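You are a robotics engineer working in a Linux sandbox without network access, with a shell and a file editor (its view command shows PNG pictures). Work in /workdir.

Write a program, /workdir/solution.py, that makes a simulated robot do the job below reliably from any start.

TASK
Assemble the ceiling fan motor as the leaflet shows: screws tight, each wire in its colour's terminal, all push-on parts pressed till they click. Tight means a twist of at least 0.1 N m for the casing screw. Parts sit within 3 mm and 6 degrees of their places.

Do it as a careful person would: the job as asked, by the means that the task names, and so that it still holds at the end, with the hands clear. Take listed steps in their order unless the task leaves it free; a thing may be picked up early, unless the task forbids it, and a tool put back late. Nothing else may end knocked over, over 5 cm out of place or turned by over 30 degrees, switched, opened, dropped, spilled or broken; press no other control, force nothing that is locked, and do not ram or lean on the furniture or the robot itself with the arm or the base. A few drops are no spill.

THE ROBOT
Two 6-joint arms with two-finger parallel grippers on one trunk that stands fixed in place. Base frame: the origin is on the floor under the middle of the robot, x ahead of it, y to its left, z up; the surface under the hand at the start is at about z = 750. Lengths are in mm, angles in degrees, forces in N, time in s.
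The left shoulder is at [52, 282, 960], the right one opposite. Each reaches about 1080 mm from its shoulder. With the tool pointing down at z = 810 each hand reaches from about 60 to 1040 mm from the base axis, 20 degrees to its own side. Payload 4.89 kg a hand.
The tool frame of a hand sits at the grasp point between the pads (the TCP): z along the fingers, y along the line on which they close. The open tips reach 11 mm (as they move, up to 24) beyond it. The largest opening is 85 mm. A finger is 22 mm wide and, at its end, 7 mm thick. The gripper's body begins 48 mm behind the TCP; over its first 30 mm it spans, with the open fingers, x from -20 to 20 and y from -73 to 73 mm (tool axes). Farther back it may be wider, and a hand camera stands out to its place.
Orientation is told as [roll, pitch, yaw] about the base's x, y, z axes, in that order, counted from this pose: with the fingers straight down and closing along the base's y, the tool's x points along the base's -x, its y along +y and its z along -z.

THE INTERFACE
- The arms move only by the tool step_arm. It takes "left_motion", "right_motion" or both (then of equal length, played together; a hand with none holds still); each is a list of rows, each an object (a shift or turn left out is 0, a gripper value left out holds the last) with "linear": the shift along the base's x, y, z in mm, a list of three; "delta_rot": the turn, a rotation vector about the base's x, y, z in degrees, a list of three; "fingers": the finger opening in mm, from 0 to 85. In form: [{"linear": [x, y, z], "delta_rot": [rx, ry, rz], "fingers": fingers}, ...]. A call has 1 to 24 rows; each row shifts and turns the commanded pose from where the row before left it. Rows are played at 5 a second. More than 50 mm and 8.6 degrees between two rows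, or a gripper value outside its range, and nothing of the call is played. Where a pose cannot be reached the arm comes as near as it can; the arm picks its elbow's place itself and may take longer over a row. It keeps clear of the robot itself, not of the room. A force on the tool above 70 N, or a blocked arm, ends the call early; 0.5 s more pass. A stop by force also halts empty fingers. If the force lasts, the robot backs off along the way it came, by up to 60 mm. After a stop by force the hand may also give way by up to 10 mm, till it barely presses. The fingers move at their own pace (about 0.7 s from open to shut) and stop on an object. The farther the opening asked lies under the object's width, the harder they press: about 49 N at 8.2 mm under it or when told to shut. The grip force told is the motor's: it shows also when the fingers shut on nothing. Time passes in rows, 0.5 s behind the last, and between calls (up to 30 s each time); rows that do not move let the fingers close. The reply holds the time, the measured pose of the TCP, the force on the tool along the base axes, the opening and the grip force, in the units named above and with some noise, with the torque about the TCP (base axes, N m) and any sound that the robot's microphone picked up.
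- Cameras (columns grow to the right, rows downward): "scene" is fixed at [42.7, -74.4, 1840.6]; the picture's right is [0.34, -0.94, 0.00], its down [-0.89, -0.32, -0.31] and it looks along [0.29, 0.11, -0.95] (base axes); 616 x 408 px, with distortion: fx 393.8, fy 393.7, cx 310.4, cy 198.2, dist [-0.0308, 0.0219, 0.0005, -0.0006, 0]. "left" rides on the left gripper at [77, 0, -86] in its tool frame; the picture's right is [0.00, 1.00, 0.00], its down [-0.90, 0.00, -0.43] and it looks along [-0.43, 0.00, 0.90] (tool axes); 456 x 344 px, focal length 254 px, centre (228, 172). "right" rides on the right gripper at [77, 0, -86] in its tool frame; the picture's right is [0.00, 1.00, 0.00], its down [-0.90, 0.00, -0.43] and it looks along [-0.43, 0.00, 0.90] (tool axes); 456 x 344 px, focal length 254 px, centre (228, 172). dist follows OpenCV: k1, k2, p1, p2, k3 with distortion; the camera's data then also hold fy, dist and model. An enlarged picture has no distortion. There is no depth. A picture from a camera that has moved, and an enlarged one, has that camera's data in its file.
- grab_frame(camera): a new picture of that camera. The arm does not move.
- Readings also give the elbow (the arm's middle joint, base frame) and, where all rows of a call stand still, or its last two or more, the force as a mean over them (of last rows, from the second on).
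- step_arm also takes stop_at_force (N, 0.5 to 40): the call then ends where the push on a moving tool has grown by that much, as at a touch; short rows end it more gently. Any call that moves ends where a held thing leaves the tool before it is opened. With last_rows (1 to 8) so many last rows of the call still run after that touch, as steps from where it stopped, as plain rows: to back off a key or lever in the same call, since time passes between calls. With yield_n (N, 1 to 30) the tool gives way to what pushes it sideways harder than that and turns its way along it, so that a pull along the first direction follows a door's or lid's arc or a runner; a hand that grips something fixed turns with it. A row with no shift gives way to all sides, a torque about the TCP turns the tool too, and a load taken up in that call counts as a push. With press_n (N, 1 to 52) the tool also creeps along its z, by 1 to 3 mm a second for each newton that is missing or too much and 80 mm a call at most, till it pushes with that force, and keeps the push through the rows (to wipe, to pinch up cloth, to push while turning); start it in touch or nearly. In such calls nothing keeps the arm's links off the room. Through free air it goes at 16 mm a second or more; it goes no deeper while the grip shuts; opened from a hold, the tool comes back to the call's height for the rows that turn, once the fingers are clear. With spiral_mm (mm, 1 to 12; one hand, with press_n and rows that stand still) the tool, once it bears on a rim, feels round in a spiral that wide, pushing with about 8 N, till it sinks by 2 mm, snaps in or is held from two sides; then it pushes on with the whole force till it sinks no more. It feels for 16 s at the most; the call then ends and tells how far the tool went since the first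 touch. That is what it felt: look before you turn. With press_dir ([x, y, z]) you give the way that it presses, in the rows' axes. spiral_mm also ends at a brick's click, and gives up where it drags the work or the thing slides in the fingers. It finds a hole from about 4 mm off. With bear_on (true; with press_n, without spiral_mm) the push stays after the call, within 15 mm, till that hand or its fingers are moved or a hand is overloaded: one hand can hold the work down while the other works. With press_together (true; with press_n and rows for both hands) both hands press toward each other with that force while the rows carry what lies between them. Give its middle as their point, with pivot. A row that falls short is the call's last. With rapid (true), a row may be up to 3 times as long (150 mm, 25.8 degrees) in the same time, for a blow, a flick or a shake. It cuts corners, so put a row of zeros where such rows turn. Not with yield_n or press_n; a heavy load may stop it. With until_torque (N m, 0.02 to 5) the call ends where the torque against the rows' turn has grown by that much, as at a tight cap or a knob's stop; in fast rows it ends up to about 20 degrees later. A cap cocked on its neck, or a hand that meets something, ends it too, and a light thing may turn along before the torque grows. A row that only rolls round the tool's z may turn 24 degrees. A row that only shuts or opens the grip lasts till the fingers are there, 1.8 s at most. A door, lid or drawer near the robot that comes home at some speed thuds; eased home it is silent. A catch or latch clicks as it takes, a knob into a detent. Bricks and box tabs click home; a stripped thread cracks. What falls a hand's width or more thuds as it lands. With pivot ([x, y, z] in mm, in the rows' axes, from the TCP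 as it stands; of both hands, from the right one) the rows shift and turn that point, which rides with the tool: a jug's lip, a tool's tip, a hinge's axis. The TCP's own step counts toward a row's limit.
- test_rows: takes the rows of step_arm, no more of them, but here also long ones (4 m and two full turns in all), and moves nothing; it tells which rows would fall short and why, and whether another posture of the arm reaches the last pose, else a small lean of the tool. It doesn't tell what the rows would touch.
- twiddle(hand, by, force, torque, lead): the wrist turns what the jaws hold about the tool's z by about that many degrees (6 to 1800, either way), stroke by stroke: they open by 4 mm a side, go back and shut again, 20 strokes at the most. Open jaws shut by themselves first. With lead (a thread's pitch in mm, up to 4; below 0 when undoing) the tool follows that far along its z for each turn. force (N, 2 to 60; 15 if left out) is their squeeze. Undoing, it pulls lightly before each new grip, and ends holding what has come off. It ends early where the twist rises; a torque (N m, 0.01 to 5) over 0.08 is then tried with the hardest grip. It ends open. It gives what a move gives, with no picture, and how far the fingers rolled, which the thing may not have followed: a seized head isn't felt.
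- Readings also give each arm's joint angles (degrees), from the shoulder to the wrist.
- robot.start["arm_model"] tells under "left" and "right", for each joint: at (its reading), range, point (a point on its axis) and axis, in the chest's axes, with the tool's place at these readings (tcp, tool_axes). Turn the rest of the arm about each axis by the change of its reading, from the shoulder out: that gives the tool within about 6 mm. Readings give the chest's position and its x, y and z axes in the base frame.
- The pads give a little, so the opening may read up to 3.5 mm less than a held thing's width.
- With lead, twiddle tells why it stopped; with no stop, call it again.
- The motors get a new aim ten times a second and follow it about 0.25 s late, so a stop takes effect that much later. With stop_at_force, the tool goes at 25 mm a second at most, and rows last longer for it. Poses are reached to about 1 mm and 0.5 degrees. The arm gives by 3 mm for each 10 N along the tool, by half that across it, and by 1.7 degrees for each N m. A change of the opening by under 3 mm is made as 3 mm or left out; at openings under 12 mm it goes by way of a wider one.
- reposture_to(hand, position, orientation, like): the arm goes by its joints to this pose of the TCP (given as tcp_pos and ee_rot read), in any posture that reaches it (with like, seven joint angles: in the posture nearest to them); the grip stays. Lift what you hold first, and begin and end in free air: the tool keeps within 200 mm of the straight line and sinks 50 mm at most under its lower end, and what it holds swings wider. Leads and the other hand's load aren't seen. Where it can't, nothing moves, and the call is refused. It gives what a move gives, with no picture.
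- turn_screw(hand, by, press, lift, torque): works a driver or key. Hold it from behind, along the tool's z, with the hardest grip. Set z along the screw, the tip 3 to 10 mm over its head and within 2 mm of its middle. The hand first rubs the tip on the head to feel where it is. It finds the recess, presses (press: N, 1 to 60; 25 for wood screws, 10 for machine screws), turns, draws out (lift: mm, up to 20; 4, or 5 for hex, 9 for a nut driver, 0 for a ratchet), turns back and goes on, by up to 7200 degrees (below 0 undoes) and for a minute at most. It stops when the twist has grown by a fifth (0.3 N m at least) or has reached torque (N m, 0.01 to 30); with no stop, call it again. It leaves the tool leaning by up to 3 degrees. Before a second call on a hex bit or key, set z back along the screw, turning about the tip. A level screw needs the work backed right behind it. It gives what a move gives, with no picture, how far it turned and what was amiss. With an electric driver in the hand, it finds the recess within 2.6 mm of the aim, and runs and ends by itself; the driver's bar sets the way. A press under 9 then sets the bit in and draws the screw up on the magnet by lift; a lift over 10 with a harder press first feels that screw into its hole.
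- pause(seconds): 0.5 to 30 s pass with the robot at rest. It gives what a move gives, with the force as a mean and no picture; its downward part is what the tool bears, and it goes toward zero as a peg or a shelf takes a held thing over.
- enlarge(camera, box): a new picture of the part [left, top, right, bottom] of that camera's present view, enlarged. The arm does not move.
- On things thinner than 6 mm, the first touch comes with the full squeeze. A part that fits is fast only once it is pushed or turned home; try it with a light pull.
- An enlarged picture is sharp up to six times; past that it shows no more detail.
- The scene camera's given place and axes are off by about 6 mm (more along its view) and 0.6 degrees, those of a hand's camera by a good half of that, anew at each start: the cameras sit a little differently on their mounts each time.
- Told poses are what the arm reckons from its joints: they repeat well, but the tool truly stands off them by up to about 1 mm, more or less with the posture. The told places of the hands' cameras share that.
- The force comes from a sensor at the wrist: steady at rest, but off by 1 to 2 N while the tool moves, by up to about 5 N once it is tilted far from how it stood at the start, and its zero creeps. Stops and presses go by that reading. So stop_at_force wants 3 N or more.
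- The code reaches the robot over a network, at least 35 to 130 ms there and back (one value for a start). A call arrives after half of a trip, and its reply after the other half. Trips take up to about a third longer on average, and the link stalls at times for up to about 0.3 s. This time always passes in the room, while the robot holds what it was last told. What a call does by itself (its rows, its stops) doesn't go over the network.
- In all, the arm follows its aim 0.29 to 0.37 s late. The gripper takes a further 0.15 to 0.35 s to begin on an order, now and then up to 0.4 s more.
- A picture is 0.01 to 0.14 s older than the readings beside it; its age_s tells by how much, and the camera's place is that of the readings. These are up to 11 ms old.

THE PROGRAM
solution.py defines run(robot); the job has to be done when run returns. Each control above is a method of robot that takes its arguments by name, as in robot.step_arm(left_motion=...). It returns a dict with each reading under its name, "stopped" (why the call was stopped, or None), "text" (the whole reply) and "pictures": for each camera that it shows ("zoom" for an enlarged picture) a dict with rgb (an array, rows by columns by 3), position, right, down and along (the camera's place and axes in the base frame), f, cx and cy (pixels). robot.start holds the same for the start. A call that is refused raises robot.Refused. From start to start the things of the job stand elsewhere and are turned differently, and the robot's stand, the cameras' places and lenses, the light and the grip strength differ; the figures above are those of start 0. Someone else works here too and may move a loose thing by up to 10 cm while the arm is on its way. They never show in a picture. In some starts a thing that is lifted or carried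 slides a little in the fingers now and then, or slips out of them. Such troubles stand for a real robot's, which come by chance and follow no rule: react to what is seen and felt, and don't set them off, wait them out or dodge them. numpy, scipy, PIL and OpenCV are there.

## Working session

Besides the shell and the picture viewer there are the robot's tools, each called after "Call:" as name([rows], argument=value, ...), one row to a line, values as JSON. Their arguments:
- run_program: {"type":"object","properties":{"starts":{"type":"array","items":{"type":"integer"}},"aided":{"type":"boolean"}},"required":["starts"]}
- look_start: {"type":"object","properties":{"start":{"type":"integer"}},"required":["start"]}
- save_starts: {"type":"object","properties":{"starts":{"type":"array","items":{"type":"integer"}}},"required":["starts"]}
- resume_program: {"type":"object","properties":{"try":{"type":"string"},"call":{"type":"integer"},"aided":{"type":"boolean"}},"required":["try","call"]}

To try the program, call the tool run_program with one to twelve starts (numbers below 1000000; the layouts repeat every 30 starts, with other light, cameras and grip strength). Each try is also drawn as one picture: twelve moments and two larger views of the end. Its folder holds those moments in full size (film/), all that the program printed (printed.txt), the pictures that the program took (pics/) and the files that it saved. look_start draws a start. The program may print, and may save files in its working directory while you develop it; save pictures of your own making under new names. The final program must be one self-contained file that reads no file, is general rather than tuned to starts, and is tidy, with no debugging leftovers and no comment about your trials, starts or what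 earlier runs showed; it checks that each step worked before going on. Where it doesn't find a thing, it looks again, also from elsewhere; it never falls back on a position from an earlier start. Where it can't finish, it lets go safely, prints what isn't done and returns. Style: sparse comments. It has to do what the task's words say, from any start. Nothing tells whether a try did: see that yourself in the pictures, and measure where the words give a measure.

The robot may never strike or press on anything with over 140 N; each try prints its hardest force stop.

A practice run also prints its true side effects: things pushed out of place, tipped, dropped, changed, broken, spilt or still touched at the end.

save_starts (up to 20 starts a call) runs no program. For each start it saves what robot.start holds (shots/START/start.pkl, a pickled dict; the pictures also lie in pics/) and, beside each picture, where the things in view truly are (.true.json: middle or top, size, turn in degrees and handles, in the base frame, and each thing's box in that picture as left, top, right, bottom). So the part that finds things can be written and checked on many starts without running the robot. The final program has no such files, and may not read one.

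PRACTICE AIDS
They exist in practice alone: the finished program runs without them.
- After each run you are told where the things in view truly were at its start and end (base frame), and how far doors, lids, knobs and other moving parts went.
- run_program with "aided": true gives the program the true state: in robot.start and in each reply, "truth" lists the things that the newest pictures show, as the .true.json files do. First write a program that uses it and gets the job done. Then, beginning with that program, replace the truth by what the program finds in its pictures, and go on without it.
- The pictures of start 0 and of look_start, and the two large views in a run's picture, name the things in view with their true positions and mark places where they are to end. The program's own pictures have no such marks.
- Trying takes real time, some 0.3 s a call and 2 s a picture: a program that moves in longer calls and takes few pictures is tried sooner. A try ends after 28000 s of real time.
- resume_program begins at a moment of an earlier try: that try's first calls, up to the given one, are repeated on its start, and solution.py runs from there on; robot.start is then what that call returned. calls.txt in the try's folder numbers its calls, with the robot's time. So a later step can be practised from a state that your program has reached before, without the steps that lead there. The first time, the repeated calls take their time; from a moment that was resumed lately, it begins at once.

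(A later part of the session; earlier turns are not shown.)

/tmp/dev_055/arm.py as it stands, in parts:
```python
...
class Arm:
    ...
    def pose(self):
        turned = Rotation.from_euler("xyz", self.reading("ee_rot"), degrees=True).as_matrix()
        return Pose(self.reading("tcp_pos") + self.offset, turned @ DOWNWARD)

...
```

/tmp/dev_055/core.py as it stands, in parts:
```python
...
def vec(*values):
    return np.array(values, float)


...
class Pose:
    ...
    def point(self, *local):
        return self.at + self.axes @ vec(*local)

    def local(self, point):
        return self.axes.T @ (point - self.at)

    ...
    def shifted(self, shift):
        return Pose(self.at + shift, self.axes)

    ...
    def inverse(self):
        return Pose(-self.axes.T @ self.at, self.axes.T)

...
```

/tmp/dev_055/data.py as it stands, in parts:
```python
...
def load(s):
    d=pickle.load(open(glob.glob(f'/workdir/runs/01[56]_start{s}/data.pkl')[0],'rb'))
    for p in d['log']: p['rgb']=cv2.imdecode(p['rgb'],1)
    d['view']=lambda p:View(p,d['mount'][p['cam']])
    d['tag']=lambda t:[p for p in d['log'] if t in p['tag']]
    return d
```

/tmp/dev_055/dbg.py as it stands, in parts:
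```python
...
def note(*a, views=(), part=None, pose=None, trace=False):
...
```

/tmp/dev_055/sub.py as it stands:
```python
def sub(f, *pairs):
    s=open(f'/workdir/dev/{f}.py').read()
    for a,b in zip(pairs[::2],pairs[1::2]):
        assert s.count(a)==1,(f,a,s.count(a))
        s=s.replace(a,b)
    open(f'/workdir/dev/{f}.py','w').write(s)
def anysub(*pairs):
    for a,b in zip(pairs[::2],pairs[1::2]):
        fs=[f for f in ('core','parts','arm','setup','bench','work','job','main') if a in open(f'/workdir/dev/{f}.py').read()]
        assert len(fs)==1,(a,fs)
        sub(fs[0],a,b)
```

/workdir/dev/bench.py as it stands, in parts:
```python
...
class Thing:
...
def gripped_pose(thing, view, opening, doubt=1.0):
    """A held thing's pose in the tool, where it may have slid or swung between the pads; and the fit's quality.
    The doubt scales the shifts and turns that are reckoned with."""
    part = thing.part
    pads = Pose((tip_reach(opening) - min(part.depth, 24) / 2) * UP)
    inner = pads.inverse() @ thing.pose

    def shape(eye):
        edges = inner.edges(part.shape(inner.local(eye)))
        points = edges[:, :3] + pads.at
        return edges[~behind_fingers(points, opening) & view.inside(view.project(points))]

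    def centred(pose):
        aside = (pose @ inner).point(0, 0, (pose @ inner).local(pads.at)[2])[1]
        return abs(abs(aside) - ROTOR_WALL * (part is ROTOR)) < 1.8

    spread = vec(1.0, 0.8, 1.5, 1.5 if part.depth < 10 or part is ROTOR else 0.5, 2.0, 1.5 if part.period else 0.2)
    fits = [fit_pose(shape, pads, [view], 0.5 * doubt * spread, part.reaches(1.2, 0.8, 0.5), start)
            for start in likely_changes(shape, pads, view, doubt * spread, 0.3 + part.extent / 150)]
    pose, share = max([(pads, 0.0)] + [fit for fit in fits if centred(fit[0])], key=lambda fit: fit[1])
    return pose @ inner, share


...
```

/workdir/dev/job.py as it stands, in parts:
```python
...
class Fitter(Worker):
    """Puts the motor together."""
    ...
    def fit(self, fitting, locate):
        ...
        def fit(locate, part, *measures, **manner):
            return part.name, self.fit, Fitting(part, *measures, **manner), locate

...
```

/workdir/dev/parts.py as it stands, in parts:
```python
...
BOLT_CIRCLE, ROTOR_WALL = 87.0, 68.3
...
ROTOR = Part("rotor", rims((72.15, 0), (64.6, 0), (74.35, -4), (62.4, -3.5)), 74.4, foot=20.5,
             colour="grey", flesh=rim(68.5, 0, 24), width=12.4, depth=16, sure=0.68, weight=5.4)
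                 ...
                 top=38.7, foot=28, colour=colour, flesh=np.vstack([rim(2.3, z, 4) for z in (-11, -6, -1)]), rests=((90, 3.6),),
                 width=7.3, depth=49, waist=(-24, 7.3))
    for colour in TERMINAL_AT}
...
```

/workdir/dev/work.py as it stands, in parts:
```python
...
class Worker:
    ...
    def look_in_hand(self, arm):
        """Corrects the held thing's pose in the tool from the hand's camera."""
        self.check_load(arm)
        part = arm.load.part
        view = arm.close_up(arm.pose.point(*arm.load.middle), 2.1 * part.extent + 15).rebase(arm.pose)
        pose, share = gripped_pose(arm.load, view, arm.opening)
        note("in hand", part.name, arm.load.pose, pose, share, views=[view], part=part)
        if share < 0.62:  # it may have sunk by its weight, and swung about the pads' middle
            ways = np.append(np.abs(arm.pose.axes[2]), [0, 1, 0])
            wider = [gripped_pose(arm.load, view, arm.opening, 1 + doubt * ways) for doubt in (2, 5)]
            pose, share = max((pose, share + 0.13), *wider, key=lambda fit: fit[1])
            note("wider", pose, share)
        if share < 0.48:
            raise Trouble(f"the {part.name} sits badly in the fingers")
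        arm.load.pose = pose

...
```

View /workdir/m.png

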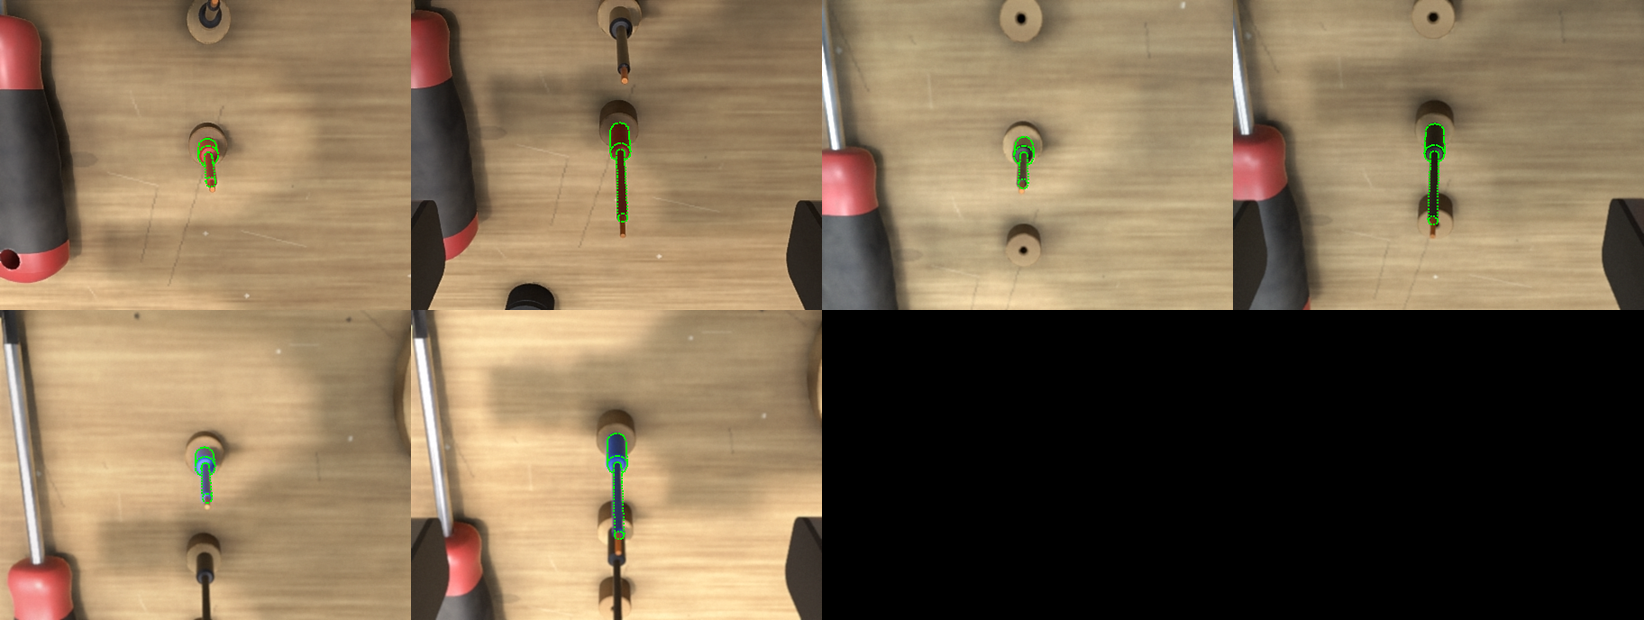

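```bash
cd /workdir && python3 - <<'E'
exec(open('dev/sub.py').read())
sub('parts','width=7.3, depth=49, waist=(-24, 7.3))','width=7.3, depth=49, waist=(-24, 7.3), sure=0.56 if colour == "black" else 0.52)')
sub('work','if share < 0.62:','if share < 0.66:')
E
cat dev/x6.py dev/build.py dev/final.py; ls runs/055_start253/state*; sed -n 80,100p dev/dbg.py
```

```text
def run(robot):
    import traceback
    key = next((k for k in STATES if robot.start['t'] > 1 and abs(STATES[k][2] - robot.start['t']) < 1.5), None)
    j, first = (restore(robot, STATES[key]), STATES[key][3]) if key else (Fitter(Spy(robot)), 0)
    if not hasattr(j, 'turned'): j.turned = dict.fromkeys(SCREW_YAWS, 0.0)
    try:
        for i, (name, step, *arguments) in list(enumerate(j.steps()))[first:]:
            if i in SKIP.get(which(robot) if not key else key, ()): continue
            note('STEP', i, name); step(*arguments); checkpoint(j, i + 1)
        note('DONE')
    except Exception as e:
        note('FAILED', repr(e), trace=not isinstance(e, Stuck)); print('FAILED', i, name, repr(e))
        for arm in j.arms: note('view', views=[arm.picture()])
    j.withdraw()
SKIP = {}
import sys,glob
# build.py test.py [RUN_START:CALL ...]  -> solution.py
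src=''.join(open(f'/workdir/dev/{f}.py').read() for f in ('core','parts','arm','setup','bench','work','job','dbg'))
src+='\nSTATES={}\n'
for a in sys.argv[2:]:
    run,call=a.split(':'); r,s=run.split('_'); call,*t=call.split('@')
    src+=f"STATES[{a!r}]=list({open(f'/workdir/runs/{int(r):03d}_start{s}/state{int(call):04d}.txt').read()})\n"
    if t: src+=f"STATES[{a!r}][2]={t[0]}\n"
import pickle
src+='STARTS='+repr({s:pickle.load(open(f'/workdir/shots/{s}/start.pkl','rb'))['left_tcp_pos'] for s in range(30)})+'''
def which(robot): return min(STARTS,key=lambda s:np.linalg.norm(np.subtract(STARTS[s],robot.start['left_tcp_pos'])))
'''
src+=open('/workdir/dev/'+sys.argv[1]).read()
compile(src,'solution.py','exec')
open('/workdir/solution.py','w').write(src)
import re,ast
src=''.join(open(f'/workdir/dev/{f}.py').read() for f in ('core','parts','arm','setup','bench','work','job','main'))
src=re.sub(r'^ *note\(.*\)\n','',src,flags=re.M)
src=open('/workdir/dev/head.txt').read()+src
assert 'note(' not in src
ast.parse(src)
open('/workdir/solution.py','w').write(src)
print(len(src.split('\n')),'lines; longest',max(map(len,src.split('\n'))))
runs/055_start253/state0062.txt
runs/055_start253/state0095.txt
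runs/055_start253/state0128.txt
runs/055_start253/state0160.txt
runs/055_start253/state0212.txt
runs/055_start253/state0252.txt
runs/055_start253/state0284.txt
runs/055_start253/state0351.txt
runs/055_start253/state0432.txt
runs/055_start253/state0515.txt
runs/055_start253/state0594.txt
runs/055_start253/state0643.txt
runs/055_start253/state0703.txt
runs/055_start253/state0724.txt
runs/055_start253/state0747.txt
runs/055_start253/state0774.txt
runs/055_start253/state0807.txt
runs/055_start253/state0813.txt
runs/055_start253/state0853.txt
runs/055_start253/state0883.txt
runs/055_start253/state0914.txt
runs/055_start253/state0953.txt
runs/055_start253/state0986.txt
runs/055_start253/state0992.txt
def restore(robot, state):
    SEEN.clear(); return unplain(state[1], Link(Spy(robot, state[0])))
def HOOK(*a): pass
```

```bash
cd /workdir && python3 - <<'E'
exec(open('dev/sub.py').read())
sub('bench','''    inner = pads.inverse() @ thing.pose

    def shape''','''
    def off_centre(pose):
        aside = pose.point(0, 0, pose.local(pads.at)[2])[1]
        return aside - np.sign(aside) * ROTOR_WALL * (part is ROTOR)

    def shape''','''    def centred(pose):
        aside = (pose @ inner).point(0, 0, (pose @ inner).local(pads.at)[2])[1]
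        return abs(abs(aside) - ROTOR_WALL * (part is ROTOR)) < 1.8

''','''    inner = pads.inverse() @ thing.pose.shifted([0, np.clip(off_centre(thing.pose), -0.6, 0.6) - off_centre(thing.pose), 0])
''','if centred(fit[0])]','if abs(off_centre(fit[0] @ inner)) < 1.8]')
E
cat > dev/x14.py <<'E'
_hover = Fitter.hover
ERR = [vec(3.5, -4, 0), vec(2.2, 0.5, 0)]
def hover(self, arm, place, yaws):
    if 'wire' in arm.load.part.name and ERR:
        place = place.shifted(ERR.pop(0)); note('INJECT')
    return _hover(self, arm, place, yaws)
Fitter.hover = hover
E
cat dev/x6.py >> dev/x14.py; python3 dev/build.py x14.py 55_253:914; sed -n '/^def gripped_pose/,/^def placed/p' dev/bench.py
```

```text
def gripped_pose(thing, view, opening, doubt=1.0):
    """A held thing's pose in the tool, where it may have slid or swung between the pads; and the fit's quality.
    The doubt scales the shifts and turns that are reckoned with."""
    part = thing.part
    pads = Pose((tip_reach(opening) - min(part.depth, 24) / 2) * UP)

    def off_centre(pose):
        aside = pose.point(0, 0, pose.local(pads.at)[2])[1]
        return aside - np.sign(aside) * ROTOR_WALL * (part is ROTOR)

    def shape(eye):
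        edges = inner.edges(part.shape(inner.local(eye)))
        points = edges[:, :3] + pads.at
        return edges[~behind_fingers(points, opening) & view.inside(view.project(points))]

    inner = pads.inverse() @ thing.pose.shifted([0, np.clip(off_centre(thing.pose), -0.6, 0.6) - off_centre(thing.pose), 0])
    spread = vec(1.0, 0.8, 1.5, 1.5 if part.depth < 10 or part is ROTOR else 0.5, 2.0, 1.5 if part.period else 0.2)
    fits = [fit_pose(shape, pads, [view], 0.5 * doubt * spread, part.reaches(1.2, 0.8, 0.5), start)
            for start in likely_changes(shape, pads, view, doubt * spread, 0.3 + part.extent / 150)]
    pose, share = max([(pads, 0.0)] + [fit for fit in fits if abs(off_centre(fit[0] @ inner)) < 1.8], key=lambda fit: fit[1])
    return pose @ inner, share


def placed(points, pose):
```

Call:
resume_program(try="055_start253", call=914, aided=true)

```text
start 253: the program ran to its end; ended at 2231 s after 115 calls; force stops 0; side effects: none; picture: runs/056_start253/film.png
truly, at the start (base frame, mm): fan rotor middle [574.0, -105.0, 773.0], turned -90.0 degrees; wound stator middle [404.0, -95.0, 828.0], turned -70.0 degrees; brass spacer middle [296.0, 137.0, 763.0], turned -101.0 degrees; upper fan casing middle [561.0, 474.0, 784.0], turned 74.0 degrees; stop collar middle [364.0, 260.0, 775.0], turned -90.0 degrees; red-sealed bearing middle [364.0, 455.0, 775.0], turned -90.0 degrees; blue-sealed bearing middle [364.0, 385.0, 775.0], turned -90.0 degrees; casing screw middle [294.0, 380.0, 754.0], turned 152.0 degrees; casing screw middle [534.0, 231.0, 766.0], turned 23.0 degrees; nylon terminal holder middle [353.0, 42.0, 771.0], turned -78.0 degrees; running capacitor middle [340.0, -206.0, 775.0], turned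 -68.0 degrees; red wire tail middle [524.0, -220.0, 798.0], turned -90.0 degrees; blue wire tail middle [434.0, -220.0, 798.0], turned -90.0 degrees; black wire tail middle [479.0, -220.0, 798.0], turned -90.0 degrees; rubber shaft cap middle [645.0, -228.0, 770.0], turned 57.0 degrees; red screwdriver middle [479.0, -295.0, 777.0], turned -180.0 degrees
truly, at the end (base frame, mm): wound stator middle [515.0, 109.0, 829.0], turned -72.0 degrees; upper fan casing middle [515.0, 110.0, 811.0], turned 29.0 degrees; stop collar middle [515.0, 110.0, 841.0], turned -91.0 degrees; blue-sealed bearing middle [515.0, 110.0, 831.0], turned -91.0 degrees; casing screw middle [602.0, 108.0, 790.0], turned -127.0 degrees; casing screw middle [471.0, 35.0, 790.0], turned -5.0 degrees; casing screw middle [473.0, 185.0, 790.0], turned 82.0 degrees; nylon terminal holder middle [515.0, 116.0, 856.0], turned -92.0 degrees; running capacitor middle [517.0, 142.0, 873.0], turned -172.0 degrees; red wire tail middle [498.0, 79.0, 887.0], turned -91.0 degrees; blue wire tail middle [514.0, 79.0, 887.0], turned -90.0 degrees; black wire tail middle [530.0, 78.0, 887.0], turned -88.0 degrees; rubber shaft cap middle [515.0, 109.0, 886.0], turned 143.0 degrees
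```

```bash
cd /workdir && grep -v "truth\|test" runs/056_start253/log.txt | sed -n '14,85p' | cut -c1-190
```

```text
  931 R2  p[477.7,-220.1,865.9] r[0.3,-0.4,0.0] F[-0.6,0.1,-0.4] op21.1 g0 
  932 R24 stop_at_force=4 p[477.8,-220.2,817.7] r[-0.1,0.1,0.0] F[0.2,0.1,0.2] op21.1 g0 
  933 R5 stop_at_force=4 p[477.7,-220.4,808.3] r[-0.1,0.1,0.0] F[0.2,0.4,0.2] op21.1 g0 
  934 R1  f=0 p[477.7,-220.4,808.3] r[-0.1,0.1,0.0] F[0.3,0.3,0.0] op7.8 g51 
  935 R1  p[477.7,-220.4,808.3] r[-0.1,0.1,0.0] F[0.3,0.0,0.3] op7.8 g51 
  936 R5  p[477.6,-220.3,832.6] r[-0.1,0.1,0.0] F[0.1,-0.4,-0.4] op7.8 g51 
#936 t2063 INJECT
  938 R15  p[532.6,74.2,999.8] r[-0.1,0.4,-0.5] F[0.3,-0.5,0.0] op7.8 g51 
#939 t2067 in hand black wire <-0.5,0.5,14.0 t179.6 b-7 y-14.9> <-0.7,0.3,14.4 t178.8 b4 y8.0> 0.59
#939 t2067 wider <-0.7,0.3,14.4 t178.8 b4 y8.0> 0.72
  940 R2  p[532.4,74.2,999.7] r[0.1,1.4,-1.0] F[0.0,0.1,-0.3] op7.8 g51 
  941 R24 stop_at_force=8 p[532.6,74.6,951.6] r[0.1,1.4,-1.0] F[1.0,-0.2,0.4] op7.8 g50 
  942 R24 stop_at_force=8 p[532.5,74.4,907.3] r[0.1,1.3,-1.0] F[-0.1,-0.6,6.0] op7.8 g51 
  943 R8 stop_at_force=8 p[533.2,74.2,906.6] r[0.2,1.3,-1.0] F[0.2,-0.6,2.5] op7.8 g51 TOUCH
#943 t2081 insert 11.36 [533.2,74.4,895.2]
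  944 R3 press_n=12 spiral_mm=4 p[534.0,71.0,895.0] r[0.4,1.2,-1.0] F[-0.1,0.4,2.3] op7.8 g51 the right tool went since the first touch: [1.1, -3.1, -11.6] stopped in row 3 (right hand): it 
  945 R4 press_n=2 p[534.1,71.1,895.1] r[0.4,1.2,-1.0] F[-0.1,0.6,1.5] op7.8 g51 
#945 t2088 spiral -0.14
  946 R4 press_n=15 p[534.5,71.3,894.4] r[0.5,1.1,-1.0] F[-1.3,-1.6,13.9] op7.8 g51 
  947 R4 press_n=28 p[535.4,71.6,893.6] r[0.7,0.7,-1.0] F[-0.5,-3.3,26.5] op7.8 g51 
  948 R4 press_n=38 p[536.6,71.6,892.1] r[0.8,0.3,-1.0] F[1.1,-4.6,36.1] op7.8 g51 
  949 R4 press_n=44 p[537.5,72.2,885.7] r[1.0,0.2,-1.0] F[1.6,-3.2,35.9] op7.8 g51 
  950 R4 press_n=50 p[537.6,72.1,885.3] r[1.4,0.3,-1.0] F[0.2,-4.2,50.3] op7.8 g50 
  951 R4 press_n=2 p[535.0,71.4,887.6] r[0.5,0.9,-1.0] F[1.3,0.4,5.2] op7.8 g50 
  952 R6 stop_at_force=4 p[534.0,70.5,887.9] r[0.3,1.1,-1.0] F[0.7,0.4,0.5] op7.8 g51 
#952 t2099 no click -7.63 False
  953 R5  p[533.9,70.9,908.3] r[0.3,1.1,-1.0] F[0.2,-0.4,-0.6] op7.8 g51 
#953 t2100 TROUBLE Miss('the black wire does not click home')
  954 R19  p[428.6,-359.8,1440.3] r[0.0,0.2,0.0] F[0.2,0.1,-0.1] op7.8 g50 
  956 L23  f=85 p[556.6,108.6,940.5] r[-0.2,-0.1,-0.2] F[-1.0,-0.3,-1.0] op85.1 g0 
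  958 L1  p[556.3,108.6,945.9] r[-0.2,0.0,-0.2] F[-1.2,-0.7,-1.6] op85.1 g0 
  959 L5  f=85 p[504.5,109.3,945.5] r[0.1,0.1,0.3] F[-1.0,-0.5,-1.9] op85.1 g0 
#960 t2113 measure terminal holder <515.8,109.3,864.3 t0.0 b-33 y-0.0> 0.51
#960 t2113 INJECT
  961 L14  p[430.3,359.7,1439.9] r[0.1,0.0,-0.2] F[-1.4,-0.6,-1.8] op85.1 g0 
  963 R24  p[531.6,79.3,1000.2] r[-0.1,0.9,-1.0] F[-0.1,0.2,-0.4] op7.8 g51 
  964 R1  p[531.7,79.1,1000.1] r[-0.1,0.9,-1.0] F[-0.1,0.6,-0.5] op7.8 g51 
#965 t2124 in hand black wire <-0.7,0.3,14.4 t178.8 b4 y8.0> <-1.9,0.3,11.9 t179.8 b23 y45.2> 0.48
#965 t2124 wider <-1.9,0.3,11.9 t179.8 b23 y45.2> 0.61
  966 R2  p[531.6,79.0,1000.0] r[0.3,0.6,-0.9] F[0.0,0.3,-0.4] op7.8 g51 
  967 R2  p[531.2,79.8,1000.0] r[-0.1,0.2,-1.0] F[0.4,0.7,-0.2] op7.8 g51 
  968 R24 stop_at_force=8 p[531.2,80.1,952.4] r[-0.1,0.2,-1.0] F[0.1,0.4,-0.3] op7.8 g51 
  969 R24 stop_at_force=8 p[531.4,80.0,904.2] r[-0.1,0.2,-1.0] F[-0.1,-0.4,0.0] op7.8 g50 
  970 R10 stop_at_force=8 p[531.8,79.6,888.5] r[0.1,-0.1,-1.0] F[0.3,-0.5,1.1] op7.8 g51 heard: snap TOUCH
#970 t2141 insert -4.20 [532.2,79.5,892.7]
#970 t2141 let go -4.20 1
  971 R1  f=16 p[531.8,79.6,888.5] r[0.1,-0.1,-1.0] F[0.2,-0.4,0.3] op15.9 g0 
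#971 t2142 STEP 22 rubber cap
  973 R2  p[531.5,79.2,959.1] r[0.1,-0.1,-1.0] F[0.1,0.4,-0.6] op15.9 g0 
  974 R7  f=85 p[581.9,109.9,970.4] r[0.0,0.0,0.2] F[-0.4,0.4,-0.2] op84.7 g0 
  976 R6  f=85 p[518.4,110.0,955.0] r[0.0,-0.1,0.2] F[0.5,-0.6,0.1] op84.7 g0 
#977 t2148 measure shaft <515.9,109.6,888.9 t0.0 b-0 y-0.9> <515.5,110.0,889.6 t1.4 b-176 y-0.9> 0.87
  979 R17  f=85 p[711.5,-229.5,858.9] r[0.0,0.0,0.2] F[0.0,0.3,-0.3] op84.7 g0 
  981 R6  f=85 p[647.2,-228.7,843.4] r[0.0,0.0,-0.3] F[0.0,-0.1,-0.4] op84.7 g0 
#982 t2154 inspect rubber cap right <645.5,-227.5,778.3 t1.6 b-173 y0.0> 0.85
#983 t2154 pick rubber cap right <645.0,-227.6,795.2 t180.0 b0 y180.0> 24 38 0.00
  984 R3  f=38 p[643.8,-227.4,811.2] r[0.0,0.0,0.2] F[-0.9,0.4,-0.1] op38.1 g0 
  985 R2  p[644.4,-227.4,809.9] r[0.0,0.0,-0.3] F[-0.2,0.0,0.1] op38.1 g0 
  986 R2  p[644.4,-228.9,810.9] r[0.0,0.0,0.2] F[-0.5,0.7,0.3] op38.1 g0 
  987 R8 stop_at_force=4 p[644.0,-227.6,795.1] r[0.0,0.0,0.2] F[0.1,0.1,-0.3] op38.1 g0 
  988 R1  f=20 p[644.0,-227.5,795.2] r[0.0,0.0,-0.3] F[0.1,-0.6,0.2] op21.5 g6 
  989 R1  p[644.0,-227.6,795.2] r[0.0,0.0,-0.3] F[-0.1,-0.3,0.4] op21.5 g6 
  990 R5  p[644.4,-227.4,820.2] r[0.0,0.0,-0.3] F[0.1,0.1,-0.4] op21.5 g6 
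  992 R16  p[513.9,109.1,965.1] r[-0.1,1.6,89.4] F[-1.2,-0.1,-0.1] op21.5 g6 
#993 t2170 in hand rubber cap <-0.6,-0.1,16.9 t178.4 b-7 y-13.9> <-1.5,-0.1,17.6 t179.4 b-20 y-39.8> 0.72
  994 R2  p[514.7,108.3,965.0] r[-0.2,0.7,89.3] F[0.0,-0.5,-0.6] op21.5 g6 
  995 R24 stop_at_force=8 p[515.0,108.6,919.5] r[-0.2,0.7,88.8] F[-0.5,0.9,1.7] op24.1 g16 
  996 R8 stop_at_force=8 p[515.0,109.1,911.5] r[-0.2,0.7,88.8] F[0.1,-1.0,1.5] op24.1 g16 TOUCH
#996 t2179 insert 1.69 [515.3,108.7,909.8]
  997 R4 press_n=10 p[515.1,109.4,911.3] r[-0.3,0.6,88.8] F[-0.9,-0.4,8.3] op24.1 g16 
  998 R4 press_n=2 p[514.8,109.1,911.4] r[-0.2,0.7,88.8] F[-0.6,0.2,2.6] op24.1 g16 
#998 t2182 let go 1.59 0
```

```bash
cd /workdir && python3 dev/final.py && python3 -m pyflakes solution.py; head -20 solution.py; cp solution.py /tmp/solution_057.py
```

```text
2113 lines; longest 133
"""Assembles the ceiling fan motor with both arms.

The hand cameras find each part by its edges. A part that lies is stood up by passing it from hand to hand; then it is
guided into its place by touch and checked by its click, its height or a second look.
"""

import re
from dataclasses import dataclass, replace
from typing import Callable

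import cv2
import numpy as np
from scipy.optimize import least_squares
from scipy.spatial.transform import Rotation

UP = np.array([0.0, 0.0, 1.0])
DOWNWARD = np.diag([-1.0, 1.0, -1.0])

# Bounds on the logarithms of red over green, blue over green, and brightness against the picture's.
COLOURS = {
python3.13: No module named pyflakes
```

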